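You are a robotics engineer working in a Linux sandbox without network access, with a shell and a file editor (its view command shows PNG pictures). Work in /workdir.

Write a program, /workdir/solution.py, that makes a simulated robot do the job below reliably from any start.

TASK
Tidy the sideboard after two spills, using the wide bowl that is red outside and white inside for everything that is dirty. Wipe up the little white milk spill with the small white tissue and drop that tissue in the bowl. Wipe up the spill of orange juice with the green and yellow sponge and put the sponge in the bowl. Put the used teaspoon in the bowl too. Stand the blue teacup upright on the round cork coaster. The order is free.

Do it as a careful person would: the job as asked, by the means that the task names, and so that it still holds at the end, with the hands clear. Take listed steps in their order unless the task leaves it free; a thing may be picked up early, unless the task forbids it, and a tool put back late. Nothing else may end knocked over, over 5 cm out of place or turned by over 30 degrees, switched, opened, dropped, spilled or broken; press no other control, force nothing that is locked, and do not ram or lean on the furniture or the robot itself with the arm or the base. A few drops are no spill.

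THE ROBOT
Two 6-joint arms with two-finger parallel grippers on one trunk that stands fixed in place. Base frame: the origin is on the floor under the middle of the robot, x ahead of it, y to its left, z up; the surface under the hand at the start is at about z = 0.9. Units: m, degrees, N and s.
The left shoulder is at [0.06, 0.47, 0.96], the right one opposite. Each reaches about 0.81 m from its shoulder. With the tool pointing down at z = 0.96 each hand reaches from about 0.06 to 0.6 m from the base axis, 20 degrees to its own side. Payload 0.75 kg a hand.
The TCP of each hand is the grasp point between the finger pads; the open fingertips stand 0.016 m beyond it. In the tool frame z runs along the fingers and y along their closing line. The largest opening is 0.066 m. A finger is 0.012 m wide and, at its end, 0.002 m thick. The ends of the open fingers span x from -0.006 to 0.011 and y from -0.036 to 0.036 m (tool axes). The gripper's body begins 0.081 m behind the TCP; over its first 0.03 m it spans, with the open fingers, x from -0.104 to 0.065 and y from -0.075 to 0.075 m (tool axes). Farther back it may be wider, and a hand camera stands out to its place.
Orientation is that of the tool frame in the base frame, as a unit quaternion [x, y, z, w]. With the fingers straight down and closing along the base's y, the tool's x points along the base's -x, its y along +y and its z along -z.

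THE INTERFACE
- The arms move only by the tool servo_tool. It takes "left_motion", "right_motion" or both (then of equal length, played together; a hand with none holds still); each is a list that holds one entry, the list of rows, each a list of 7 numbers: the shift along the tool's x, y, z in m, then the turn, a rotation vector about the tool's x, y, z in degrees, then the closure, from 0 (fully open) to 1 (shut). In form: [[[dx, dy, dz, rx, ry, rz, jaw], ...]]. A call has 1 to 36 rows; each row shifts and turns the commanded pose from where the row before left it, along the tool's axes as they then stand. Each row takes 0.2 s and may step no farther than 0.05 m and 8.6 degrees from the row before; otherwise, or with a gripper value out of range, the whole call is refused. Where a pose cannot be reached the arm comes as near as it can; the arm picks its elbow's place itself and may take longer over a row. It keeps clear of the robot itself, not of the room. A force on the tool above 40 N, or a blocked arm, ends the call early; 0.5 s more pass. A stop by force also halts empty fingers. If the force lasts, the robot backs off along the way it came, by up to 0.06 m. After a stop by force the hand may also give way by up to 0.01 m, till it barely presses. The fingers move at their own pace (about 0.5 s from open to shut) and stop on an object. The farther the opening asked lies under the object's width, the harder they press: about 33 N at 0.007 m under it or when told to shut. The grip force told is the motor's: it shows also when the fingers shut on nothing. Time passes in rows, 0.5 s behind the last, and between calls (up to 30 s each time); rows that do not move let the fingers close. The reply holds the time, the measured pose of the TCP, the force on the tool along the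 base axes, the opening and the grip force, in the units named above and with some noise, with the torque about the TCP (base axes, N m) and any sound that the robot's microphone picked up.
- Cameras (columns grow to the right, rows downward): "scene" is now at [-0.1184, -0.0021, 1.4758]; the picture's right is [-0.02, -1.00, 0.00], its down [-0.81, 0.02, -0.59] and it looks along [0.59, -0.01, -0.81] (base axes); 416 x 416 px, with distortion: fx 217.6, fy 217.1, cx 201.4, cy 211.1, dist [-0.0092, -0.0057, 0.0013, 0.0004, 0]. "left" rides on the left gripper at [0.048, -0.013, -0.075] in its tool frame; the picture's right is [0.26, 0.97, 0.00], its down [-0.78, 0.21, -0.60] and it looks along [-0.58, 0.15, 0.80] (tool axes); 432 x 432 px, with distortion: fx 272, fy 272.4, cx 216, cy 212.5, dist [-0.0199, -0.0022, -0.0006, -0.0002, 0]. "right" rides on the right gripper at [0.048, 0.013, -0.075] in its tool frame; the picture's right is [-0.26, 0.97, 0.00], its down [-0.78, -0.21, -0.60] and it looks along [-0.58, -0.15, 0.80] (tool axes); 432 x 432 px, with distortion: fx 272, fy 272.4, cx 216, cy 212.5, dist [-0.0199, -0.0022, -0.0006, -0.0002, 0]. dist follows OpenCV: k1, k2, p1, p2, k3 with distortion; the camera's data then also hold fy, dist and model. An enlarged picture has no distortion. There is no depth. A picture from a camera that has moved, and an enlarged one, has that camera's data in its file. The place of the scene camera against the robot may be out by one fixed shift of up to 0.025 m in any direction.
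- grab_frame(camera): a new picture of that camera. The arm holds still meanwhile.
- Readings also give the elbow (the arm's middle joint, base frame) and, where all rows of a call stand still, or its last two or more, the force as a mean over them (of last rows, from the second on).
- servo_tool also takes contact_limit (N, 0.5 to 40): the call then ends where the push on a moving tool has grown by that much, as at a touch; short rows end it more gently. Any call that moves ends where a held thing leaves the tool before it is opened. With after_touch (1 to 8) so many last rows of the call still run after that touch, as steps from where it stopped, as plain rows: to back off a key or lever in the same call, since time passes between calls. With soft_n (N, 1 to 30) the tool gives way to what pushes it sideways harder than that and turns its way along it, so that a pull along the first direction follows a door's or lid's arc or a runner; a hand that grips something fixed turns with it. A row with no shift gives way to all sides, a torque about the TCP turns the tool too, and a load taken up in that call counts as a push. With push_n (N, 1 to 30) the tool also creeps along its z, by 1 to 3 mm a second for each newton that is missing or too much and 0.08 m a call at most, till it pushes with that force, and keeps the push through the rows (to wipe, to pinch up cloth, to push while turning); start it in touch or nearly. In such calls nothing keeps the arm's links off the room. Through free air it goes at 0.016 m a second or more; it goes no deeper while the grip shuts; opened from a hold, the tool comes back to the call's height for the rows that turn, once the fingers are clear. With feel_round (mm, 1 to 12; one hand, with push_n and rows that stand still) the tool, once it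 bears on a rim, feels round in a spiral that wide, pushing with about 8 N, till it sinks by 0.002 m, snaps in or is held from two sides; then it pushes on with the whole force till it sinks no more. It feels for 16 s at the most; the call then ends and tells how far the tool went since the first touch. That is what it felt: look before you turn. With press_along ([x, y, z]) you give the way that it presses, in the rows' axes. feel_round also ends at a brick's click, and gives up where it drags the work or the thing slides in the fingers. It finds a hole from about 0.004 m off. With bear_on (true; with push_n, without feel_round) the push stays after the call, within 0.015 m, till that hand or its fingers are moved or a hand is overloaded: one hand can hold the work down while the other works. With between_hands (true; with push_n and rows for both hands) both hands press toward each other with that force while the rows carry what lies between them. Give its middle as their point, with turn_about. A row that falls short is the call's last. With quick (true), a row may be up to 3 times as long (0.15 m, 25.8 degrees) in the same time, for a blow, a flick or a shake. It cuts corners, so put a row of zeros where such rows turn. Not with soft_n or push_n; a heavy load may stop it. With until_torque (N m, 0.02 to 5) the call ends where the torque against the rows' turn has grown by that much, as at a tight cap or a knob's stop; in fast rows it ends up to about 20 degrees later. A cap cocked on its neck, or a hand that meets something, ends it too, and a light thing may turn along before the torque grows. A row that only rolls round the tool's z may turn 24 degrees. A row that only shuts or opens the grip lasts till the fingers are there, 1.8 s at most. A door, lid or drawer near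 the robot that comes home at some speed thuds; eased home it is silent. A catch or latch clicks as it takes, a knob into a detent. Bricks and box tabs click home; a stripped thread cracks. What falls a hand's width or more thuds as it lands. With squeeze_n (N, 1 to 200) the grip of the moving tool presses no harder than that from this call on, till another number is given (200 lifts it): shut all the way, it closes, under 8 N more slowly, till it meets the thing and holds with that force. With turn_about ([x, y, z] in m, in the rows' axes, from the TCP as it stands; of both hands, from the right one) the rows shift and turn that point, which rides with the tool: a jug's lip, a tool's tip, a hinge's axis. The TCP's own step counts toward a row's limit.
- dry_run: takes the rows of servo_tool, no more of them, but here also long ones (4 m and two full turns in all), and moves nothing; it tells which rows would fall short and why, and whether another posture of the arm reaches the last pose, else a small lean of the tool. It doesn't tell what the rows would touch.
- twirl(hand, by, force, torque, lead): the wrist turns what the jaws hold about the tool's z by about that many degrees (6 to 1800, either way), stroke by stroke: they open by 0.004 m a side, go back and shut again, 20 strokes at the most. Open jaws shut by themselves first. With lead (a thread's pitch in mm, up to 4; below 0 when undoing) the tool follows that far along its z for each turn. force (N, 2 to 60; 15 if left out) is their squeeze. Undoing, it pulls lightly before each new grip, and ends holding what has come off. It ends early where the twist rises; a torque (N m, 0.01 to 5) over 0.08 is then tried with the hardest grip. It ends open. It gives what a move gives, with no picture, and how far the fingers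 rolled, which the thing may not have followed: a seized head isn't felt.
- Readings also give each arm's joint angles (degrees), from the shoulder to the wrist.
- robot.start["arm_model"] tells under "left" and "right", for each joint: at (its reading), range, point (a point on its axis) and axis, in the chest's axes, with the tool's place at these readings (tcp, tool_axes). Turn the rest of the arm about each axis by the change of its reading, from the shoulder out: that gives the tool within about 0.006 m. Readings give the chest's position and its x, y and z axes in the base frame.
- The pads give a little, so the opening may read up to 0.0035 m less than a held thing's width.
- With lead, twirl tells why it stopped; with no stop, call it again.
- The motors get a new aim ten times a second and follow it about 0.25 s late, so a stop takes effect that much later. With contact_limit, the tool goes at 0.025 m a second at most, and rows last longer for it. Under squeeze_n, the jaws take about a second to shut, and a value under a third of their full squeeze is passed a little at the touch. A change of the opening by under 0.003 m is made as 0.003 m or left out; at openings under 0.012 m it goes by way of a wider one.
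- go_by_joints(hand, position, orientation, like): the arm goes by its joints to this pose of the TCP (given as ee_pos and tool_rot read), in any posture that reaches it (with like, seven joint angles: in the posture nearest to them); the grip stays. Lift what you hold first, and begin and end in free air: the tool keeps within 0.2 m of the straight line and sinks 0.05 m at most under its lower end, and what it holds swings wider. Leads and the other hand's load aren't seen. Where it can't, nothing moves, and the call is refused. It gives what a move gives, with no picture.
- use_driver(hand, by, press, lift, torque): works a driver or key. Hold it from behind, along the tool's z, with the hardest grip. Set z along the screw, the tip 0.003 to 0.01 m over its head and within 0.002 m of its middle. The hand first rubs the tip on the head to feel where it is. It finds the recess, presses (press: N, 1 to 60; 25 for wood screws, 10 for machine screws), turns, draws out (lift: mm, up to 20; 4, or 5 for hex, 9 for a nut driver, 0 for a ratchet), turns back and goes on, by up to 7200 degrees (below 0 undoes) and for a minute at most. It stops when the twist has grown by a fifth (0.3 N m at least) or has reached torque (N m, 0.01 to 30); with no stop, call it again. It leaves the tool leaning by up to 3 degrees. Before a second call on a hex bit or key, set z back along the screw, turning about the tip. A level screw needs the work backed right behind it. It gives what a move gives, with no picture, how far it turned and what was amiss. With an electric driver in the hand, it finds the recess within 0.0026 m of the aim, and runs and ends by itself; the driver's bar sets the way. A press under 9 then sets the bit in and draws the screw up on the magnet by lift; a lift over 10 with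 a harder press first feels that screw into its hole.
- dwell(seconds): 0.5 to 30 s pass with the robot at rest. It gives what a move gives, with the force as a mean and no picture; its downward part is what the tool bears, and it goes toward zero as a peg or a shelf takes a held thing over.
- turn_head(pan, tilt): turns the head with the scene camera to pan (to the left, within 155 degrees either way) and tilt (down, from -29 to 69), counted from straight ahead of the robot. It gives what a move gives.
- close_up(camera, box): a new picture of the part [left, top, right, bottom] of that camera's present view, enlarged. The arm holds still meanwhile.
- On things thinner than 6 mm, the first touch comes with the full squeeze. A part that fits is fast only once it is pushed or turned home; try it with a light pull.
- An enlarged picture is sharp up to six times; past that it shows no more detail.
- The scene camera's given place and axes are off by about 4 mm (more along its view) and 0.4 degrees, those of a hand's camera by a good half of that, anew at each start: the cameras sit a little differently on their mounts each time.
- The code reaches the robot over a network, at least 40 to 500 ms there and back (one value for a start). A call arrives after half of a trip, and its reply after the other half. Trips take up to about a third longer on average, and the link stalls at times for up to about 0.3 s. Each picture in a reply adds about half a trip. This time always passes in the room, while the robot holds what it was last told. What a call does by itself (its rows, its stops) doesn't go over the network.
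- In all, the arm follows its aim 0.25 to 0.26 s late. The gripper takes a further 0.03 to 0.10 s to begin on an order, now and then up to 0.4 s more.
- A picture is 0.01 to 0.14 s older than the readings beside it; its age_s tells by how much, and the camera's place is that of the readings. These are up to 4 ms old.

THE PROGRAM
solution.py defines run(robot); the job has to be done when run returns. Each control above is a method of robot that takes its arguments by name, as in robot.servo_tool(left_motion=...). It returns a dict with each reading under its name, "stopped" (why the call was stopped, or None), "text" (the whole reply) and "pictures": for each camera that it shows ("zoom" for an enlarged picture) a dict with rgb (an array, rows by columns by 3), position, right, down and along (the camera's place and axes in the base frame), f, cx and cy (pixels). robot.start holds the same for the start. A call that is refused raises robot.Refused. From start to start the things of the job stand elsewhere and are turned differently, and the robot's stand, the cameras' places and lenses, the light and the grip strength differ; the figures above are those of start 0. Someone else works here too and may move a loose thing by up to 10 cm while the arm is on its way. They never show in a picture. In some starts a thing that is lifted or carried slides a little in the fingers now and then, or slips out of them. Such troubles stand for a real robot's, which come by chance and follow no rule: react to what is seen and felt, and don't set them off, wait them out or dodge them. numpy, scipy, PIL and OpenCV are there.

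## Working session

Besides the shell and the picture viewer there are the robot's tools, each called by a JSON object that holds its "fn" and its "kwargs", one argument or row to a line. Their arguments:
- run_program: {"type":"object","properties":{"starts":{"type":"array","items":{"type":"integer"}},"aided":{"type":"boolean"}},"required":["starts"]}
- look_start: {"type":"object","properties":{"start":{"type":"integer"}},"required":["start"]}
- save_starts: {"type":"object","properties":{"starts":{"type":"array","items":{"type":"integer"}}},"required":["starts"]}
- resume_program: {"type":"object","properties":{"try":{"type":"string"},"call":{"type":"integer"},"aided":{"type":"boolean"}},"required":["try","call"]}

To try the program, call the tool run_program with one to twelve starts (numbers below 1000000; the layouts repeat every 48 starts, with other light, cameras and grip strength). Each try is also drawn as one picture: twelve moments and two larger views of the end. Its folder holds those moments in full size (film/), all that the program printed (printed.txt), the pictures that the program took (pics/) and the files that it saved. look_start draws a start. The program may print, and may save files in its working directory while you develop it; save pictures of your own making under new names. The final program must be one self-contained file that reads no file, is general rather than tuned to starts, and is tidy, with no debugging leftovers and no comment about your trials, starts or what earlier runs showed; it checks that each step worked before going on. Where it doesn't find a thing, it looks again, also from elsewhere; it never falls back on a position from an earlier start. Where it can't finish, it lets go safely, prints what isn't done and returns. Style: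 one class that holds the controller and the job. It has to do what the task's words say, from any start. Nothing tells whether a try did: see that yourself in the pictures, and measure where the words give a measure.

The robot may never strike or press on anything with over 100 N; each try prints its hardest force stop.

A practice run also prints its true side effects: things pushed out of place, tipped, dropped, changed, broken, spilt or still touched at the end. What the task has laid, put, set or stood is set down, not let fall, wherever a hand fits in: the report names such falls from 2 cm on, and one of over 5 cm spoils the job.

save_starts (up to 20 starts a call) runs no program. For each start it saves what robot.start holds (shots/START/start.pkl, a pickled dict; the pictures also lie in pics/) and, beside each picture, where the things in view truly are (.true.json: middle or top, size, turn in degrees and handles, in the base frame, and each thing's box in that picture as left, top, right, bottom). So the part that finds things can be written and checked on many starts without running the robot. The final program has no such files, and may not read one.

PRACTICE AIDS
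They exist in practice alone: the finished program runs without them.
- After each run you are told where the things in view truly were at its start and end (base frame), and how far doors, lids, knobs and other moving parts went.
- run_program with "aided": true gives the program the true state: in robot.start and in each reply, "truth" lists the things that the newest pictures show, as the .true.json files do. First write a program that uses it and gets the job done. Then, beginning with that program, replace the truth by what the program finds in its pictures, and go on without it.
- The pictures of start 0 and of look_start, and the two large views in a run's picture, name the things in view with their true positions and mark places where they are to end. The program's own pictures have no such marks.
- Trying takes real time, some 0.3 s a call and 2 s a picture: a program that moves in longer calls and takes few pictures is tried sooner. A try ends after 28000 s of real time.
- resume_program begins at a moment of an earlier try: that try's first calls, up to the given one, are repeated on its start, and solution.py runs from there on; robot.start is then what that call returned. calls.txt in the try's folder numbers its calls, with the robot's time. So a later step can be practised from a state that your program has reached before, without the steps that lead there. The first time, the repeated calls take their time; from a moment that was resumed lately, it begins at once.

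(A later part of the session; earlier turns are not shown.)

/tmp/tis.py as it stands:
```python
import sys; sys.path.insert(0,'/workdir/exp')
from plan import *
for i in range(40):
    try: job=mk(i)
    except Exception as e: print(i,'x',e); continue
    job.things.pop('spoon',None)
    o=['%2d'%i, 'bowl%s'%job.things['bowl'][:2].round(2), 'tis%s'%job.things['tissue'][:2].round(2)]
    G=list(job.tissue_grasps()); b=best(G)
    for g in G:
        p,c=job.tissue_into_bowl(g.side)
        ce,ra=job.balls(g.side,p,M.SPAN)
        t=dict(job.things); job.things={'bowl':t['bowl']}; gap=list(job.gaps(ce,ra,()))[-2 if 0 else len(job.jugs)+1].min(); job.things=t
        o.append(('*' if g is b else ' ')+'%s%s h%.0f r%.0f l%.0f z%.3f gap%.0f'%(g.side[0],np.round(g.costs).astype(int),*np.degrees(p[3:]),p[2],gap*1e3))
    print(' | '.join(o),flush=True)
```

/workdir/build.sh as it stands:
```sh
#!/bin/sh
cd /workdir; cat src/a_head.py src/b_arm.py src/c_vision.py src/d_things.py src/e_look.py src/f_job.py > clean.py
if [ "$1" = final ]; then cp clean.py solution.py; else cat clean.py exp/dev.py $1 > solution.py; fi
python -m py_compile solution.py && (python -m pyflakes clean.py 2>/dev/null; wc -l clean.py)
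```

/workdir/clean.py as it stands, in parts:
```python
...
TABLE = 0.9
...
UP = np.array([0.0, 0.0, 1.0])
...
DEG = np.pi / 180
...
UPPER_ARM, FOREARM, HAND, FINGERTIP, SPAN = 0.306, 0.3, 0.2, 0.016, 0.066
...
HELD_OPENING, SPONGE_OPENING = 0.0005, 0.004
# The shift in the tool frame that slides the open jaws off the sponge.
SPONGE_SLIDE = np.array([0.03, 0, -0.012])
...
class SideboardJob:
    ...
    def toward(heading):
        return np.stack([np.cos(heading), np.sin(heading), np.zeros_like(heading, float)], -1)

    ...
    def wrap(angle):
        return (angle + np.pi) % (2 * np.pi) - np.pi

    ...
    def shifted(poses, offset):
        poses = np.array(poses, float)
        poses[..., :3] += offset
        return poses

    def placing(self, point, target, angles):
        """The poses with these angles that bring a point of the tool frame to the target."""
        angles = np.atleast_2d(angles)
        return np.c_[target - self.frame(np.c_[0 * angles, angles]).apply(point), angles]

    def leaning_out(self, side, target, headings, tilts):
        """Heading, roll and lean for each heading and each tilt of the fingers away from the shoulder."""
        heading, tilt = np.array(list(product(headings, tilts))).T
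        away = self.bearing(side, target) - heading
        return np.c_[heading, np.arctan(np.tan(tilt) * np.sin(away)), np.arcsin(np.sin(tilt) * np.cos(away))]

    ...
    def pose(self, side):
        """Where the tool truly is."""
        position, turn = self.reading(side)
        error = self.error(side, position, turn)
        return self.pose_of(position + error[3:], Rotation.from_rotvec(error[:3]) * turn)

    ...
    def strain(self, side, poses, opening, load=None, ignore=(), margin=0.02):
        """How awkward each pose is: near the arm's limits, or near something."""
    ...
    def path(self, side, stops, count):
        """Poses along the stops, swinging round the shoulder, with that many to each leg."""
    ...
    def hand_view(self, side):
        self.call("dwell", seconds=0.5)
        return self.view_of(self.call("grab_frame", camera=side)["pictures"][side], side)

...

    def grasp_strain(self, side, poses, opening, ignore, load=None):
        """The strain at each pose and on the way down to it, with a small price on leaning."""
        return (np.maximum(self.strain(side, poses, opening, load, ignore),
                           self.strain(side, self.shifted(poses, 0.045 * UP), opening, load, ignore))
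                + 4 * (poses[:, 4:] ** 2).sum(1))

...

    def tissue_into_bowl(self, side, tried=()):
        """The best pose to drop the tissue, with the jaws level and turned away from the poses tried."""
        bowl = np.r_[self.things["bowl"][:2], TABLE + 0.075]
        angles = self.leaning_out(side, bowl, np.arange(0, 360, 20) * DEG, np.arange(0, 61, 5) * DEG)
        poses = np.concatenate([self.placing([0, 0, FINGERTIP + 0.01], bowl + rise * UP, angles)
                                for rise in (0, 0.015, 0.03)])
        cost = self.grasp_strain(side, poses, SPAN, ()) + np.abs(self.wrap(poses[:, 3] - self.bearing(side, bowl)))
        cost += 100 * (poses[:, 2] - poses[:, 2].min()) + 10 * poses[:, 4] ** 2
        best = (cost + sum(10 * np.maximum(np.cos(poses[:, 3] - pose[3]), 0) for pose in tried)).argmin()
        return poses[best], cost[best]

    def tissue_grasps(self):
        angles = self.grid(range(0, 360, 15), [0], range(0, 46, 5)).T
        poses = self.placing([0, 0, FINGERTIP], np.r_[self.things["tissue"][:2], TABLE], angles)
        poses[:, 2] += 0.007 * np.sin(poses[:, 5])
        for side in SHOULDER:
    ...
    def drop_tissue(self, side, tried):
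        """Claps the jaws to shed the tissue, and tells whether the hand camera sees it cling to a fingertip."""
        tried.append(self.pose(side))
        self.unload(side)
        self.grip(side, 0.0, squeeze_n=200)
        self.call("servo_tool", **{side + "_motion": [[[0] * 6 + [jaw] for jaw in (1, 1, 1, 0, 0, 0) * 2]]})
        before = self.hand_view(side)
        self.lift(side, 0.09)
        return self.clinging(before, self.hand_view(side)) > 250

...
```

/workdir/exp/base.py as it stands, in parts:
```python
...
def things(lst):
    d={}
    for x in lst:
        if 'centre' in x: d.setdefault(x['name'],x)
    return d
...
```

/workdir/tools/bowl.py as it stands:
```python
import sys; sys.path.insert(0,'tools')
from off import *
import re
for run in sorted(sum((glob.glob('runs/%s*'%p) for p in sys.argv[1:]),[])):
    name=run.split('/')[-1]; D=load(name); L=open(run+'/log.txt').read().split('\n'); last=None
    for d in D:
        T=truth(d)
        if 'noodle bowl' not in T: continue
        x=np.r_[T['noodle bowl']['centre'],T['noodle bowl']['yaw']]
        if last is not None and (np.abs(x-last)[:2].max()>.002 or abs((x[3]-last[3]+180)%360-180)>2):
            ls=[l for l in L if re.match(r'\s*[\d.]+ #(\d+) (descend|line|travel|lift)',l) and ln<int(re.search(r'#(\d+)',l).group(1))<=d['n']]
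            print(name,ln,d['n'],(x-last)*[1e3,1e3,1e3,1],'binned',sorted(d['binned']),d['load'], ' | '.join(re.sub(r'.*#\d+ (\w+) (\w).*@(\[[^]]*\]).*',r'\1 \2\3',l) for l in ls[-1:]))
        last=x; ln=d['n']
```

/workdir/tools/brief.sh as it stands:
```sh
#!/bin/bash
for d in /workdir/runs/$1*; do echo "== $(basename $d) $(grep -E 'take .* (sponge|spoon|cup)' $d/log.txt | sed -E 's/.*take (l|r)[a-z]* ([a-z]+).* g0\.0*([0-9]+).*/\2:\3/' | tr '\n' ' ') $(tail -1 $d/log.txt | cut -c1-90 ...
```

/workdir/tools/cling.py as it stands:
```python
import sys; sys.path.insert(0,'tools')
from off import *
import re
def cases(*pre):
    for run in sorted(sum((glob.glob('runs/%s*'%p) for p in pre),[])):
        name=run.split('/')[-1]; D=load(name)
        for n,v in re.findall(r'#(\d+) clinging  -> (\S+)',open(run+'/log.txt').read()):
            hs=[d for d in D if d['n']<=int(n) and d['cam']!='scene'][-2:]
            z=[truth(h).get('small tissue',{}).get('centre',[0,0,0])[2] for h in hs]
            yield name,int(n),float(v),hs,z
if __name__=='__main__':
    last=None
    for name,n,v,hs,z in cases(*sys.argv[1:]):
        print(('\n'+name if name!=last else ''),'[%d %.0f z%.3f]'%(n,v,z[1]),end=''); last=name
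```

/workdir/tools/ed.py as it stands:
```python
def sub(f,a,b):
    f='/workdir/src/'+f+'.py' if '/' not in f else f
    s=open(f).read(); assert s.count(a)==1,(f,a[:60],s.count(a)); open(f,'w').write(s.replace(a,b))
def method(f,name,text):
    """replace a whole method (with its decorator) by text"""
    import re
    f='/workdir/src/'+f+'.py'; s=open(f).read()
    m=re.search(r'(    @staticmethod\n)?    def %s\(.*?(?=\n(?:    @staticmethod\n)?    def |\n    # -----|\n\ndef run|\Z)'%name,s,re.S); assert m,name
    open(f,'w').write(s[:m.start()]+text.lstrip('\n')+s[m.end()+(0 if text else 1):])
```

```bash
cd /workdir && cp -r src /tmp/src_v6 && python - <<'EOF'
import sys; sys.path.insert(0,'tools')
from ed import *
method('f_job','grasp_strain','''
    def grasp_strain(self, side, poses, opening, ignore, load=None, margin=0.02):
        """The strain at each pose and on the way down to it, with a small price on leaning."""
        return (np.maximum(self.strain(side, poses, opening, load, ignore, margin),
                           self.strain(side, self.shifted(poses, 0.045 * UP), opening, load, ignore, margin))
                + 4 * (poses[:, 4:] ** 2).sum(1))
''')
method('f_job','tissue_into_bowl','''
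    def tissue_into_bowl(self, side, tried=()):
        """The best pose to drop the tissue, with the jaws level and turned away from the poses tried."""
        bowl = np.r_[self.things["bowl"][:2], TABLE + 0.075]
        bearing = self.bearing(side, bowl)
        angles = self.leaning_out(side, bowl, bearing + np.arange(0, 360, 20) * DEG, np.arange(0, 61, 5) * DEG)
        offsets = [rise * UP - back * self.toward(bearing)
                   for rise, back in product((0, 0.015, 0.03, 0.045), (0, 0.012, 0.024))]
        poses = np.concatenate([self.placing([0, 0, FINGERTIP + 0.01], bowl + offset, angles) for offset in offsets])
        cost = self.grasp_strain(side, poses, SPAN, (), margin=0.035) + np.abs(self.wrap(poses[:, 3] - bearing))
        cost += np.repeat(np.linalg.norm(np.multiply(offsets, [200, 200, 80]), axis=1), len(angles))
        cost += 10 * poses[:, 4] ** 2
        best = (cost + sum(10 * np.maximum(np.cos(poses[:, 3] - pose[3]), 0) for pose in tried)).argmin()
        return poses[best], cost[best]
''')
sub('f_job','self.hand_view(side)) > 250','self.hand_view(side)) > CLING_PIXELS')
sub('a_head','''# The shift in the tool frame that slides''','''# So many pixels that ride along with the fingertips show that the tissue clings to them.
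CLING_PIXELS = 1300
# The shift in the tool frame that slides''')
EOF
./build.sh; sed -i 's/for i in range(40):/for i in (0,1,2,3,4,5,6,17,22,25,32,37):/' /tmp/tis.py; sed -i "s/z%.3f gap%.0f'%(g.side\[0\],np.round(g.costs).astype(int),\*np.degrees(p\[3:\]),p\[2\],gap\*1e3))/z%.3f gap%.0f off%.0f'%(g.side[0],np.round(g.costs).astype(int),*np.degrees(p[3:]),p[2],gap*1e3,1e3*job.apart(p[:3]+job.frame(p).apply([0,0,.026]),job.things['bowl'])))/" /tmp/tis.py; python /tmp/tis.py
```

```text
1501 clean.py
 0 | bowl[0.34 0.04] | tis[ 0.42 -0.13] |  l[476   0 658] h-57 r0 l15 z1.000 gap43 off0 | *r[0 2 3] h61 r0 l25 z0.999 gap35 off0
 1 | bowl[0.42 0.09] | tis[ 0.46 -0.08] |  l[308   0 722] h-47 r0 l15 z1.000 gap43 off0 | *r[ 0  7 13] h57 r0 l45 z1.023 gap35 off12
 2 | bowl[0.37 0.09] | tis[ 0.42 -0.08] |  l[159   0 541] h-51 r0 l10 z1.001 gap43 off0 | *r[0 5 8] h61 r0 l45 z1.023 gap31 off0
 3 | bowl[0.32 0.1 ] | tis[ 0.42 -0.08] |  l[ 62   0 131] h-56 r0 l0 z1.001 gap44 off0 | *r[0 4 1] h66 r0 l35 z1.011 gap36 off12
 4 | bowl[0.41 0.12] | tis[ 0.42 -0.08] |  l[ 15   0 567] h-45 r0 l10 z1.001 gap43 off0 | *r[0 8 3] h59 r0 l50 z1.022 gap28 off12
 5 | bowl[ 0.31 -0.1 ] | tis[ 0.42 -0.28] |  l[7018    5 7454] h-66 r0 l40 z1.025 gap39 off0 | *r[0 0 0] h55 r0 l0 z1.001 gap44 off0
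 6 | bowl[0.37 0.19] | tis[0.42 0.02] |  l[  6   0 144] h-42 r0 l0 z1.001 gap44 off0 | *r[ 2 14 22] h65 r0 l55 z1.005 gap21 off24
17 | bowl[0.37 0.14] | tis[ 0.42 -0.03] |  l[ 30   0 151] h-47 r0 l0 z1.001 gap44 off0 | *r[ 1  7 10] h63 r0 l50 z1.022 gap28 off12
22 | bowl[ 0.37 -0.12] | tis[ 0.42 -0.28] |  l[6929    6 7622] h-62 r0 l45 z1.023 gap35 off12 | *r[0 0 1] h49 r0 l5 z1.001 gap44 off0
25 | bowl[0.36 0.19] | tis[0.42 0.02] |  l[ 9  0 94] h-43 r0 l0 z1.001 gap44 off0 | *r[ 1 12 22] h65 r0 l55 z1.020 gap30 off24
32 | bowl[0.39 0.09] | tis[ 0.46 -0.08] |  l[310   0 451] h-50 r0 l10 z1.001 gap43 off0 | *r[0 5 8] h60 r0 l45 z1.023 gap31 off0
37 | bowl[0.35 0.19] | tis[0.42 0.02] | *l[ 6  0 20] h-45 r0 l0 z1.001 gap44 off0 |  r[ 2 11 22] h66 r0 l55 z1.020 gap30 off24
```

{"fn": "run_program", "kwargs": {
  "starts": [150,79,121,52,85,65,97,69,224,358,149,132],
  "aided": true
}}

```text
start 150: the program ran to its end; ended at 392 s after 291 calls; force stops 0; side effects: none; picture: runs/037_start150/film.png
truly, at the start (base frame, m): small tissue middle [0.409, 0.017, 0.905], its own corners [[0.348, 0.037, 0.9], [0.39, -0.051, 0.9], [0.475, -0.013, 0.906], [0.429, 0.083, 0.9]], 92% lying open; noodle bowl middle [0.37, 0.19, 0.942], turned -90.0 degrees; teaspoon middle [0.549, 0.35, 0.907], turned -26.0 degrees; sponge middle [0.339, 0.368, 0.916]; teacup middle [0.334, -0.136, 0.931], turned -165.0 degrees; coaster top [0.571, 0.19, 0.906], turned -96.0 degrees; purple towel middle [0.578, -0.468, 1.111], its own corners [[0.589, -0.206, 0.903], [0.48, -0.781, 0.906], [0.689, -0.822, 1.101], [0.701, -0.16, 1.101]], 24% lying open; spare vacuum jug middle [0.595, -0.48, 1.067], turned 107.0 degrees; spare vacuum jug middle [0.594, -0.655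, 1.055], turned 107.0 degrees; coaster middle [0.571, 0.19, 0.903], turned -96.0 degrees; towel end drawer middle [0.404, -0.53, 0.748], slid to 0.0 (shut 0.0, open 0.268)
truly, at the end (base frame, m): small tissue middle [0.362, 0.166, 0.922], its own corners [[0.339, 0.153, 0.929], [0.358, 0.142, 0.932], [0.406, 0.165, 0.926], [0.352, 0.183, 0.908]], 24% lying open; noodle bowl middle [0.369, 0.191, 0.942], turned -89.0 degrees; teaspoon middle [0.346, 0.215, 0.949], turned -22.0 degrees; sponge middle [0.381, 0.19, 0.963]; teacup middle [0.573, 0.176, 0.937], turned -150.0 degrees; coaster top [0.569, 0.189, 0.906], turned -96.0 degrees; water jug lid middle [0.552, 0.72, 1.226], turned to -0.0 degrees (shut 0.0, open 80.0); water jug middle [0.532, 0.724, 1.058], turned -11.0 degrees; spare vacuum jug middle [0.594, -0.655, 1.055], turned 107.0 degrees; wooden serving board middle [0.25, -1.02, 0.909], turned -86.0 degrees
truly, parts that move: towel end drawer slides from 0 (shut) to 268 (open) mm: 0 at the start, 0 to 0 on the way, 0 at the end; water jug lid turns from 0 (shut) to 80 (open) degrees: -0 at the start, -0 to -0 on the way, -0 at the end; jug end drawer slides from 0 (shut) to 268 (open) mm: 0 at the start, 0 to 0 on the way, 0 at the end; centre drawer slides from 0 (shut) to 268 (open) mm: 0 at the start, 0 to 0 on the way, 0 at the end

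start 79: the program ran to its end; ended at 428 s after 334 calls; force stops 0; side effects: none; picture: runs/037_start79/film.png
truly, at the start (base frame, m): small tissue middle [0.409, 0.017, 0.905], its own corners [[0.348, 0.037, 0.9], [0.39, -0.051, 0.9], [0.475, -0.013, 0.906], [0.429, 0.083, 0.9]], 92% lying open; noodle bowl middle [0.37, 0.19, 0.942], turned -90.0 degrees; teaspoon middle [0.595, 0.412, 0.907], turned -23.0 degrees; sponge middle [0.325, 0.35, 0.916]; teacup middle [0.274, -0.108, 0.931], turned -176.0 degrees; coaster top [0.609, 0.242, 0.906], turned -171.0 degrees; purple towel middle [0.578, -0.468, 1.111], its own corners [[0.589, -0.206, 0.903], [0.48, -0.781, 0.906], [0.689, -0.822, 1.101], [0.701, -0.16, 1.101]], 24% lying open; spare vacuum jug middle [0.595, -0.48, 1.067], turned 107.0 degrees; spare vacuum jug middle [0.595, -0.305, 1.067], turned 107.0 degrees; spare vacuum jug middle [0.594, -0.655, 1.055], turned 107.0 degrees; coaster middle [0.609, 0.242, 0.903], turned -171.0 degrees; towel end drawer middle [0.404, -0.53, 0.748], slid to 0.0 (shut 0.0, open 0.268)
truly, at the end (base frame, m): small tissue middle [0.37, 0.144, 0.934], its own corners [[0.374, 0.134, 0.938], [0.388, 0.141, 0.939], [0.361, 0.141, 0.947], [0.376, 0.161, 0.91]], 9% lying open; noodle bowl middle [0.37, 0.19, 0.942], turned -90.0 degrees; teaspoon middle [0.41, 0.166, 0.953], turned 179.0 degrees; sponge middle [0.368, 0.187, 0.954]; teacup middle [0.594, 0.236, 0.937], turned -156.0 degrees; water jug lid middle [0.552, 0.72, 1.226], turned to -0.0 degrees (shut 0.0, open 80.0); water jug middle [0.532, 0.724, 1.058], turned -11.0 degrees; wooden serving board middle [0.25, -1.02, 0.909], turned -86.0 degrees
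truly, parts that move: towel end drawer slides from 0 (shut) to 268 (open) mm: 0 at the start, 0 to 0 on the way, 0 at the end; water jug lid turns from 0 (shut) to 80 (open) degrees: -0 at the start, -0 to -0 on the way, -0 at the end; jug end drawer slides from 0 (shut) to 268 (open) mm: 0 at the start, 0 to 0 on the way, 0 at the end; centre drawer slides from 0 (shut) to 268 (open) mm: 0 at the start, 0 to 0 on the way, 0 at the end

start 121: the program ran to its end; ended at 411 s after 306 calls; force stops 0; side effects: none; picture: runs/037_start121/film.png
truly, at the start (base frame, m): small tissue middle [0.409, 0.017, 0.905], its own corners [[0.348, 0.037, 0.9], [0.39, -0.051, 0.9], [0.475, -0.013, 0.906], [0.429, 0.083, 0.9]], 92% lying open; noodle bowl middle [0.36, 0.187, 0.942], turned -178.0 degrees; teaspoon middle [0.545, 0.524, 0.907], turned -45.0 degrees; sponge middle [0.344, 0.339, 0.916]; teacup middle [0.281, -0.064, 0.931], turned 82.0 degrees; coaster top [0.622, 0.238, 0.906], turned 84.0 degrees; purple towel middle [0.578, -0.468, 1.111], its own corners [[0.589, -0.206, 0.903], [0.48, -0.781, 0.906], [0.689, -0.822, 1.101], [0.701, -0.16, 1.101]], 24% lying open; spare vacuum jug middle [0.595, -0.48, 1.067], turned 107.0 degrees; spare vacuum jug middle [0.595, -0.305, 1.067], turned 107.0 degrees; towel end drawer middle [0.404, -0.53, 0.748], slid to 0.0 (shut 0.0, open 0.268); water jug middle [0.532, 0.724, 1.058], turned -11.0 degrees
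truly, at the end (base frame, m): small tissue middle [0.341, 0.167, 0.922], its own corners [[0.331, 0.156, 0.923], [0.357, 0.142, 0.941], [0.367, 0.174, 0.934], [0.337, 0.2, 0.91]], 19% lying open; noodle bowl middle [0.36, 0.187, 0.942], turned -178.0 degrees; teaspoon middle [0.389, 0.17, 0.95], turned 150.0 degrees; sponge middle [0.383, 0.188, 0.962]; teacup middle [0.608, 0.246, 0.937], turned 116.0 degrees; water jug lid middle [0.552, 0.72, 1.226], turned to -0.0 degrees (shut 0.0, open 80.0); water jug middle [0.532, 0.724, 1.058], turned -11.0 degrees; spare vacuum jug middle [0.594, -0.655, 1.055], turned 107.0 degrees; wooden serving board middle [0.25, -1.02, 0.909], turned -86.0 degrees
truly, parts that move: towel end drawer slides from 0 (shut) to 268 (open) mm: 0 at the start, 0 to 0 on the way, 0 at the end; water jug lid turns from 0 (shut) to 80 (open) degrees: -0 at the start, -0 to -0 on the way, -0 at the end; jug end drawer slides from 0 (shut) to 268 (open) mm: 0 at the start, 0 to 0 on the way, 0 at the end; centre drawer slides from 0 (shut) to 268 (open) mm: 0 at the start, 0 to 0 on the way, 0 at the end

start 52: the program ran to its end; ended at 451 s after 323 calls; force stops 0; side effects: none; picture: runs/037_start52/film.png
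truly, at the start (base frame, m): small tissue middle [0.409, -0.083, 0.905], its own corners [[0.348, -0.063, 0.9], [0.39, -0.151, 0.9], [0.475, -0.113, 0.906], [0.429, -0.017, 0.9]], 92% lying open; noodle bowl middle [0.414, 0.12, 0.942], turned 179.0 degrees; teaspoon middle [0.506, 0.408, 0.907], turned 180.0 degrees; sponge middle [0.288, 0.275, 0.916]; teacup middle [0.355, -0.223, 0.931], turned 48.0 degrees; coaster top [0.602, 0.206, 0.906], turned -72.0 degrees; purple towel middle [0.578, -0.568, 1.111], its own corners [[0.589, -0.306, 0.903], [0.48, -0.881, 0.906], [0.689, -0.922, 1.101], [0.701, -0.26, 1.101]], 24% lying open; spare vacuum jug middle [0.595, -0.405, 1.067], turned 107.0 degrees; spare vacuum jug middle [0.595, -0.58, 1.067], turned 107.0 degrees; spare vacuum jug middle [0.594, -0.755, 1.055], turned 107.0 degrees; coaster middle [0.602, 0.206, 0.903], turned -72.0 degrees
truly, at the end (base frame, m): small tissue middle [0.425, 0.092, 0.923], its own corners [[0.423, 0.111, 0.913], [0.426, 0.07, 0.936], [0.436, 0.064, 0.944], [0.416, 0.109, 0.933]], 16% lying open; noodle bowl middle [0.414, 0.12, 0.942], turned 179.0 degrees; teaspoon middle [0.442, 0.104, 0.949], turned 149.0 degrees; sponge middle [0.415, 0.123, 0.955]; teacup middle [0.604, 0.219, 0.937], turned 59.0 degrees; water jug lid middle [0.552, 0.62, 1.226], turned to -0.0 degrees (shut 0.0, open 80.0); water jug middle [0.532, 0.624, 1.058], turned -11.0 degrees; purple towel middle [0.578, -0.568, 1.111], its own corners [[0.589, -0.306, 0.903], [0.48, -0.881, 0.906], [0.689, -0.922, 1.101], [0.701, -0.26, 1.101]], 24% lying open; spare vacuum jug middle [0.595, -0.58, 1.067], turned 107.0 degrees; spare vacuum jug middle [0.594, -0.755, 1.055], turned 107.0 degrees
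truly, parts that move: water jug lid turns from 0 (shut) to 80 (open) degrees: -0 at the start, -0 to -0 on the way, -0 at the end; jug end drawer slides from 0 (shut) to 268 (open) mm: 0 at the start, 0 to 0 on the way, 0 at the end; centre drawer slides from 0 (shut) to 268 (open) mm: 0 at the start, 0 to 0 on the way, 0 at the end; towel end drawer slides from 0 (shut) to 268 (open) mm: 0 at the start, 0 to 0 on the way, 0 at the end

start 85: the program ran to its end; ended at 436 s after 309 calls; force stops 0; side effects: none; picture: runs/037_start85/film.png
truly, at the start (base frame, m): small tissue middle [0.409, 0.017, 0.905], its own corners [[0.348, 0.037, 0.9], [0.39, -0.051, 0.9], [0.475, -0.013, 0.906], [0.429, 0.083, 0.9]], 92% lying open; noodle bowl middle [0.347, 0.186, 0.942], turned -91.0 degrees; teaspoon middle [0.547, 0.344, 0.907], turned 13.0 degrees; sponge middle [0.287, 0.346, 0.916]; teacup middle [0.339, -0.145, 0.931], turned -86.0 degrees; coaster top [0.588, 0.218, 0.906], turned 68.0 degrees; purple towel middle [0.578, -0.468, 1.111], its own corners [[0.589, -0.206, 0.903], [0.48, -0.781, 0.906], [0.689, -0.822, 1.101], [0.701, -0.16, 1.101]], 24% lying open; spare vacuum jug middle [0.595, -0.48, 1.067], turned 107.0 degrees; spare vacuum jug middle [0.595, -0.305, 1.067], turned 107.0 degrees; spare vacuum jug middle [0.594, -0.655, 1.055], turned 107.0 degrees; coaster middle [0.588, 0.218, 0.903], turned 68.0 degrees; towel end drawer middle [0.404, -0.53, 0.748], slid to 0.0 (shut 0.0, open 0.268)
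truly, at the end (base frame, m): small tissue middle [0.337, 0.149, 0.93], its own corners [[0.316, 0.139, 0.939], [0.35, 0.129, 0.94], [0.375, 0.173, 0.931], [0.313, 0.158, 0.925]], 20% lying open; noodle bowl middle [0.347, 0.186, 0.942], turned -91.0 degrees; teaspoon middle [0.366, 0.206, 0.947], turned -131.0 degrees; sponge middle [0.349, 0.18, 0.955]; teacup middle [0.586, 0.208, 0.937], turned -74.0 degrees; water jug lid middle [0.552, 0.72, 1.226], turned to -0.0 degrees (shut 0.0, open 80.0); water jug middle [0.532, 0.724, 1.058], turned -11.0 degrees; spare vacuum jug middle [0.594, -0.655, 1.055], turned 107.0 degrees
truly, parts that move: towel end drawer slides from 0 (shut) to 268 (open) mm: 0 at the start, 0 to 0 on the way, 0 at the end; water jug lid turns from 0 (shut) to 80 (open) degrees: -0 at the start, -0 to -0 on the way, -0 at the end; centre drawer slides from 0 (shut) to 268 (open) mm: 0 at the start, 0 to 0 on the way, 0 at the end; jug end drawer slides from 0 (shut) to 268 (open) mm: 0 at the start, 0 to 0 on the way, 0 at the end

start 65: the program ran to its end; ended at 377 s after 294 calls; force stops 0; side effects: none; picture: runs/037_start65/film.png
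truly, at the start (base frame, m): small tissue middle [0.409, -0.033, 0.905], its own corners [[0.348, -0.013, 0.9], [0.39, -0.101, 0.9], [0.475, -0.063, 0.906], [0.429, 0.033, 0.9]], 92% lying open; noodle bowl middle [0.37, 0.14, 0.942], turned -90.0 degrees; teaspoon middle [0.526, 0.428, 0.907], turned 170.0 degrees; sponge middle [0.346, 0.291, 0.916]; teacup middle [0.383, -0.181, 0.931], turned -82.0 degrees; coaster top [0.558, 0.177, 0.906], turned 121.0 degrees; purple towel middle [0.578, -0.518, 1.111], its own corners [[0.589, -0.256, 0.903], [0.48, -0.831, 0.906], [0.689, -0.872, 1.101], [0.701, -0.21, 1.101]], 24% lying open; spare vacuum jug middle [0.595, -0.53, 1.067], turned 107.0 degrees; spare vacuum jug middle [0.595, -0.355, 1.067], turned 107.0 degrees; spare vacuum jug middle [0.594, -0.705, 1.055], turned 107.0 degrees; coaster middle [0.558, 0.177, 0.903], turned 121.0 degrees; towel end drawer middle [0.404, -0.58, 0.748], slid to 0.0 (shut 0.0, open 0.268)
truly, at the end (base frame, m): small tissue middle [0.355, 0.114, 0.922], its own corners [[0.318, 0.119, 0.937], [0.371, 0.092, 0.928], [0.388, 0.111, 0.934], [0.341, 0.105, 0.924]], 25% lying open; noodle bowl middle [0.369, 0.14, 0.942], turned -87.0 degrees; teaspoon middle [0.39, 0.121, 0.945], turned 147.0 degrees; sponge middle [0.355, 0.142, 0.963]; teacup middle [0.554, 0.162, 0.937], turned -88.0 degrees; water jug lid middle [0.552, 0.67, 1.226], turned to -0.0 degrees (shut 0.0, open 80.0); water jug middle [0.532, 0.674, 1.058], turned -11.0 degrees; purple towel middle [0.578, -0.518, 1.111], its own corners [[0.589, -0.256, 0.903], [0.48, -0.831, 0.906], [0.689, -0.872, 1.101], [0.701, -0.21, 1.101]], 24% lying open; spare vacuum jug middle [0.594, -0.705, 1.055], turned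 107.0 degrees
truly, parts that move: towel end drawer slides from 0 (shut) to 268 (open) mm: 0 at the start, 0 to 0 on the way, 0 at the end; water jug lid turns from 0 (shut) to 80 (open) degrees: -0 at the start, -0 to -0 on the way, -0 at the end; jug end drawer slides from 0 (shut) to 268 (open) mm: 0 at the start, 0 to 0 on the way, 0 at the end; centre drawer slides from 0 (shut) to 268 (open) mm: 0 at the start, 0 to 0 on the way, 0 at the end

start 97: the program ran to its end; ended at 566 s after 327 calls; force stops 0; side effects: none; picture: runs/037_start97/film.png
truly, at the start (base frame, m): small tissue middle [0.459, -0.083, 0.905], its own corners [[0.398, -0.063, 0.9], [0.44, -0.151, 0.9], [0.525, -0.113, 0.906], [0.479, -0.017, 0.9]], 92% lying open; noodle bowl middle [0.42, 0.09, 0.942], turned -90.0 degrees; teaspoon middle [0.573, 0.368, 0.907], turned -53.0 degrees; sponge middle [0.349, 0.259, 0.916]; teacup middle [0.399, -0.237, 0.931], turned -31.0 degrees; coaster top [0.661, 0.221, 0.906], turned -70.0 degrees; purple towel middle [0.628, -0.568, 1.111], its own corners [[0.639, -0.306, 0.903], [0.53, -0.881, 0.906], [0.739, -0.922, 1.101], [0.751, -0.26, 1.101]], 24% lying open; spare vacuum jug middle [0.645, -0.405, 1.067], turned 107.0 degrees; spare vacuum jug middle [0.645, -0.58, 1.067], turned 107.0 degrees; spare vacuum jug middle [0.644, -0.755, 1.055], turned 107.0 degrees
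truly, at the end (base frame, m): small tissue middle [0.382, 0.076, 0.929], its own corners [[0.366, 0.08, 0.948], [0.382, 0.051, 0.937], [0.41, 0.083, 0.91], [0.374, 0.096, 0.93]], 16% lying open; noodle bowl middle [0.42, 0.09, 0.942], turned -90.0 degrees; teaspoon middle [0.388, 0.109, 0.951], turned -30.0 degrees; sponge middle [0.408, 0.083, 0.956]; teacup middle [0.664, 0.217, 0.937], turned -30.0 degrees; water jug lid middle [0.602, 0.62, 1.226], turned to -0.0 degrees (shut 0.0, open 80.0); water jug middle [0.582, 0.624, 1.058], turned -11.0 degrees
truly, parts that move: water jug lid turns from 0 (shut) to 80 (open) degrees: -0 at the start, -0 to -0 on the way, -0 at the end; jug end drawer slides from 0 (shut) to 268 (open) mm: 0 at the start, 0 to 0 on the way, 0 at the end; centre drawer slides from 0 (shut) to 268 (open) mm: 0 at the start, 0 to 0 on the way, 0 at the end

start 69: the program ran to its end; ended at 579 s after 367 calls; force stops 0; side effects: none; picture: runs/037_start69/film.png
truly, at the start (base frame, m): small tissue middle [0.459, -0.133, 0.905], its own corners [[0.398, -0.113, 0.9], [0.44, -0.201, 0.9], [0.525, -0.163, 0.906], [0.479, -0.067, 0.9]], 92% lying open; noodle bowl middle [0.42, 0.04, 0.942], turned -90.0 degrees; teaspoon middle [0.586, 0.357, 0.907], turned 87.0 degrees; sponge middle [0.443, 0.204, 0.916]; teacup middle [0.371, -0.279, 0.931], turned -13.0 degrees; coaster top [0.586, 0.093, 0.906], turned 87.0 degrees; coaster middle [0.586, 0.093, 0.903], turned 87.0 degrees
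truly, at the end (base frame, m): noodle bowl middle [0.42, 0.04, 0.942], turned -90.0 degrees; teaspoon middle [0.45, 0.021, 0.95], turned 150.0 degrees; sponge middle [0.419, 0.038, 0.955]; teacup middle [0.592, 0.084, 0.937], turned -48.0 degrees; water jug lid middle [0.602, 0.57, 1.226], turned to -0.0 degrees (shut 0.0, open 80.0); water jug middle [0.583, 0.573, 1.058], turned -11.0 degrees
truly, parts that move: water jug lid turns from 0 (shut) to 80 (open) degrees: -0 at the start, -0 to -0 on the way, -0 at the end; jug end drawer slides from 0 (shut) to 268 (open) mm: 0 at the start, 0 to 0 on the way, 0 at the end; centre drawer slides from 0 (shut) to 268 (open) mm: 0 at the start, 0 to 0 on the way, 0 at the end; towel end drawer slides from 0 (shut) to 268 (open) mm: 0 at the start, 0 to 0 on the way, 0 at the end

start 224: the program ran to its end; ended at 483 s after 357 calls; force stops 0; side effects: none; picture: runs/037_start224/film.png
truly, at the start (base frame, m): small tissue middle [0.459, -0.083, 0.905], its own corners [[0.398, -0.063, 0.9], [0.44, -0.151, 0.9], [0.525, -0.113, 0.906], [0.479, -0.017, 0.9]], 92% lying open; noodle bowl middle [0.386, 0.087, 0.942], turned -3.0 degrees; teaspoon middle [0.635, 0.246, 0.907], turned -114.0 degrees; sponge middle [0.431, 0.244, 0.916]; teacup middle [0.357, -0.234, 0.931], turned -146.0 degrees; coaster top [0.596, 0.081, 0.906], turned -63.0 degrees; purple towel middle [0.628, -0.568, 1.111], its own corners [[0.639, -0.306, 0.903], [0.53, -0.881, 0.906], [0.739, -0.922, 1.101], [0.751, -0.26, 1.101]], 24% lying open; spare vacuum jug middle [0.645, -0.405, 1.067], turned 107.0 degrees; spare vacuum jug middle [0.645, -0.58, 1.067], turned 107.0 degrees; coaster middle [0.596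, 0.081, 0.903], turned -63.0 degrees
truly, at the end (base frame, m): small tissue middle [0.351, 0.083, 0.926], its own corners [[0.338, 0.102, 0.932], [0.338, 0.074, 0.954], [0.35, 0.062, 0.933], [0.352, 0.102, 0.916]], 13% lying open; noodle bowl middle [0.386, 0.087, 0.942], turned -3.0 degrees; teaspoon middle [0.414, 0.076, 0.948], turned 139.0 degrees; sponge middle [0.382, 0.1, 0.963]; teacup middle [0.593, 0.095, 0.937], turned 82.0 degrees; water jug lid middle [0.602, 0.62, 1.226], turned to -0.0 degrees (shut 0.0, open 80.0); water jug middle [0.582, 0.624, 1.058], turned -11.0 degrees
truly, parts that move: water jug lid turns from 0 (shut) to 80 (open) degrees: -0 at the start, -0 to -0 on the way, -0 at the end; jug end drawer slides from 0 (shut) to 268 (open) mm: 0 at the start, 0 to 0 on the way, 0 at the end; centre drawer slides from 0 (shut) to 268 (open) mm: 0 at the start, 0 to 0 on the way, 0 at the end; towel end drawer slides from 0 (shut) to 268 (open) mm: 0 at the start, 0 to 0 on the way, 0 at the end

start 358: the program ran to its end; ended at 493 s after 285 calls; force stops 0; side effects: none; picture: runs/037_start358/film.png
truly, at the start (base frame, m): small tissue middle [0.409, -0.283, 0.905], its own corners [[0.348, -0.263, 0.9], [0.39, -0.351, 0.9], [0.475, -0.313, 0.906], [0.429, -0.217, 0.9]], 92% lying open; noodle bowl middle [0.37, -0.115, 0.942], turned 178.0 degrees; teaspoon middle [0.571, 0.066, 0.907], turned 68.0 degrees; sponge middle [0.319, 0.058, 0.916]; teacup middle [0.277, -0.393, 0.931], turned 113.0 degrees; coaster top [0.539, -0.096, 0.906], turned -94.0 degrees; water jug lid middle [0.552, 0.42, 1.226], turned to -0.0 degrees (shut 0.0, open 80.0); water jug middle [0.533, 0.423, 1.058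], turned -11.0 degrees; coaster middle [0.539, -0.096, 0.903], turned -94.0 degrees; centre drawer middle [0.404, -0.289, 0.748], slid to 0.0 (shut 0.0, open 0.268)
truly, at the end (base frame, m): small tissue middle [0.365, -0.114, 0.921], its own corners [[0.362, -0.093, 0.912], [0.365, -0.14, 0.911], [0.398, -0.133, 0.937], [0.384, -0.099, 0.923]], 16% lying open; noodle bowl middle [0.37, -0.116, 0.942], turned 178.0 degrees; teaspoon middle [0.382, -0.087, 0.948], turned -96.0 degrees; sponge middle [0.367, -0.112, 0.954]; teacup middle [0.524, -0.088, 0.937], turned 143.0 degrees; purple towel middle [0.577, -0.768, 1.111], its own corners [[0.589, -0.506, 0.903], [0.48, -1.081, 0.906], [0.689, -1.122, 1.101], [0.701, -0.46, 1.101]], 24% lying open
truly, parts that move: water jug lid turns from 0 (shut) to 80 (open) degrees: -0 at the start, -0 to -0 on the way, -0 at the end; centre drawer slides from 0 (shut) to 268 (open) mm: 0 at the start, 0 to 0 on the way, 0 at the end; jug end drawer slides from 0 (shut) to 268 (open) mm: 0 at the start, 0 to 0 on the way, 0 at the end

start 149: the program ran to its end; ended at 475 s after 345 calls; force stops 0; side effects: none; picture: runs/037_start149/film.png
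truly, at the start (base frame, m): small tissue middle [0.409, -0.283, 0.905], its own corners [[0.348, -0.263, 0.9], [0.39, -0.351, 0.9], [0.475, -0.313, 0.906], [0.429, -0.217, 0.9]], 92% lying open; noodle bowl middle [0.313, -0.104, 0.942], turned -1.0 degrees; teaspoon middle [0.484, 0.173, 0.907], turned -111.0 degrees; sponge middle [0.298, 0.049, 0.916]; teacup middle [0.287, -0.317, 0.931], turned -97.0 degrees; coaster top [0.579, -0.056, 0.906], turned 98.0 degrees; water jug lid middle [0.552, 0.42, 1.226], turned to -0.0 degrees (shut 0.0, open 80.0); water jug middle [0.532, 0.424, 1.058], turned -11.0 degrees; coaster middle [0.579, -0.056, 0.903], turned 98.0 degrees; centre drawer middle [0.404, -0.289, 0.748], slid to 0.0 (shut 0.0, open 0.268)
truly, at the end (base frame, m): small tissue middle [0.329, -0.121, 0.931], its own corners [[0.307, -0.109, 0.921], [0.336, -0.15, 0.933], [0.334, -0.143, 0.929], [0.337, -0.1, 0.932]], 15% lying open; noodle bowl middle [0.312, -0.104, 0.942], turned 0.0 degrees; teaspoon middle [0.314, -0.139, 0.95], turned 78.0 degrees; sponge middle [0.315, -0.107, 0.955]; teacup middle [0.576, -0.067, 0.937], turned -69.0 degrees; purple towel middle [0.578, -0.768, 1.111], its own corners [[0.589, -0.506, 0.903], [0.48, -1.081, 0.906], [0.689, -1.122, 1.101], [0.701, -0.46, 1.101]], 24% lying open; water jug lid middle [0.552, 0.42, 1.226], turned to -0.0 degrees (shut 0.0, open 80.0); spare vacuum jug middle [0.595, -0.78, 1.067], turned 107.0 degrees
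truly, parts that move: water jug lid turns from 0 (shut) to 80 (open) degrees: -0 at the start, -0 to -0 on the way, -0 at the end; centre drawer slides from 0 (shut) to 268 (open) mm: 0 at the start, 0 to 0 on the way, 0 at the end; jug end drawer slides from 0 (shut) to 268 (open) mm: 0 at the start, 0 to 0 on the way, 0 at the end

start 132: the program ran to its end; ended at 406 s after 289 calls; force stops 0; side effects: none; picture: runs/037_start132/film.png
truly, at the start (base frame, m): small tissue middle [0.409, -0.283, 0.905], its own corners [[0.348, -0.263, 0.9], [0.39, -0.351, 0.9], [0.475, -0.313, 0.906], [0.429, -0.217, 0.9]], 92% lying open; noodle bowl middle [0.37, -0.11, 0.942], turned -90.0 degrees; teaspoon middle [0.596, 0.159, 0.907], turned -8.0 degrees; sponge middle [0.383, 0.045, 0.916]; teacup middle [0.398, -0.418, 0.931], turned -82.0 degrees; coaster top [0.605, -0.124, 0.906], turned -26.0 degrees; water jug lid middle [0.552, 0.42, 1.226], turned to -0.0 degrees (shut 0.0, open 80.0); water jug middle [0.532, 0.424, 1.058], turned -11.0 degrees; coaster middle [0.605, -0.124, 0.903], turned -26.0 degrees; centre drawer middle [0.404, -0.289, 0.748], slid to 0.0 (shut 0.0, open 0.268)
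truly, at the end (base frame, m): small tissue middle [0.391, -0.126, 0.927], its own corners [[0.361, -0.114, 0.932], [0.397, -0.153, 0.935], [0.429, -0.123, 0.962], [0.392, -0.122, 0.914]], 25% lying open; noodle bowl middle [0.367, -0.109, 0.942], turned -94.0 degrees; teaspoon middle [0.335, -0.106, 0.948], turned -27.0 degrees; sponge middle [0.376, -0.115, 0.958]; teacup middle [0.624, -0.129, 0.937], turned -42.0 degrees; coaster top [0.605, -0.125, 0.906], turned -26.0 degrees; purple towel middle [0.578, -0.768, 1.111], its own corners [[0.589, -0.506, 0.903], [0.48, -1.081, 0.906], [0.689, -1.122, 1.101], [0.701, -0.46, 1.101]], 24% lying open; spare vacuum jug middle [0.595, -0.605, 1.067], turned 107.0 degrees
truly, parts that move: water jug lid turns from 0 (shut) to 80 (open) degrees: -0 at the start, -0 to -0 on the way, -0 at the end; centre drawer slides from 0 (shut) to 268 (open) mm: 0 at the start, 0 to 0 on the way, 0 at the end; jug end drawer slides from 0 (shut) to 268 (open) mm: 0 at the start, 0 to 0 on the way, 0 at the end
```

```bash
cd /workdir; tools/brief.sh 037; python tools/bowl.py 037 | cut -c1-200; python tools/cling.py 037
```

```text
== 037_start121 spoon:54 sponge:72 cup:51  done ['spoon', 'tissue', 'sponge', 'cup'] ['juice', 'milk'] cpu 42
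== 037_start132 spoon:54 sponge:91 cup:38  done ['spoon', 'tissue', 'sponge', 'cup'] ['juice', 'milk'] cpu 41
== 037_start149 spoon:54 spoon:52 sponge:86 cup:54  done ['spoon', 'tissue', 'sponge', 'cup'] ['juice', 'milk'] cpu 50
 130.4 #107 !! into_bowl: RuntimeError('the bowl is out of reach')
== 037_start150 spoon:53 sponge:84 cup:42  done ['spoon', 'tissue', 'sponge', 'cup'] ['juice', 'milk'] cpu 39
== 037_start224 spoon:19 sponge:74 cup:24 cup:61  done ['spoon', 'tissue', 'sponge', 'cup'] ['juice', 'milk'] cpu 60
 104.9 #90 !! take: RuntimeError('the jaws have no firm hold of the spoon')
== 037_start358 spoon:17 sponge:83 cup:33  done ['spoon', 'tissue', 'sponge', 'cup'] ['juice', 'milk'] cpu 41
== 037_start52 spoon:55 sponge:97 cup:38 cup:27  done ['spoon', 'tissue', 'sponge', 'cup'] ['juice', 'milk'] cpu 54
== 037_start65 spoon:59 sponge:74 cup:78  done ['spoon', 'tissue', 'sponge', 'cup'] ['juice', 'milk'] cpu 46
== 037_start69 spoon:55 sponge:107 cup:32 cup:43 cup:61  done ['spoon', 'tissue', 'sponge', 'cup'] ['juice', 'milk'] cpu 59
== 037_start79 spoon:20 sponge:88 cup:57  done ['spoon', 'tissue', 'sponge', 'cup'] ['juice', 'milk'] cpu 46
 189.9 #155 residue milk -> arr(65, 2)
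 371.0 #293 in_place  -> False cup
== 037_start85 spoon:56 sponge:80 cup:60  done ['spoon', 'tissue', 'sponge', 'cup'] ['juice', 'milk'] cpu 42
== 037_start97 spoon:56 sponge:107 cup:25 cup:54  done ['spoon', 'tissue', 'sponge', 'cup'] ['juice', 'milk'] cpu 54
037_start132 92 105 [-7.  0.  5. -4.] binned [] {'left': 'spoon', 'right': None} descend l[0.334 -0.090 0.966 h-15 r-29 l11]
037_start132 105 113 [ 4.  1. -5.  0.] binned ['spoon'] {'left': None, 'right': None} travel l[0.175 0.660 1.156 h60 r-1 l0]
037_start150 93 104 [-3.  3.  2.  1.] binned [] {'left': 'spoon', 'right': None} descend l[0.340 0.209 0.968 h-30 r0 l2]
037_start150 104 112 [ 2. -2. -2.  0.] binned ['spoon'] {'left': None, 'right': None} travel l[0.169 0.659 1.153 h60 r-1 l-1]
037_start358 94 101 [3. 4. 4. 1.] binned [] {'left': 'spoon', 'right': None} descend l[0.376 -0.083 0.967 h-106 r30 l19]
037_start358 101 110 [-3. -5. -4. -1.] binned ['spoon'] {'left': None, 'right': None} travel l[0.169 0.658 1.158 h59 r-0 l-0]
037_start65 244 253 [-1.  0.  0.  3.] binned ['sponge', 'spoon', 'tissue'] {'left': None, 'right': None} travel l[0.173 0.666 1.150 h59 r-1 l-2]

037_start121 [174 1519 z0.924] [195 607 z0.924]
037_start132 [180 -116 z0.928]
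037_start149 [240 -39 z0.934]
037_start150 [176 1008 z0.923]
037_start224 [208 760 z0.926]
037_start358 [175 -41 z0.930]
037_start52 [173 605 z0.926]
037_start65 [176 1100 z0.922]
037_start69 [178 150 z0.926]
037_start79 [190 1813 z0.936] [210 -246 z0.936]
037_start85 [174 2377 z0.930] [195 186 z0.930]
037_start97 [177 327 z0.930]
```

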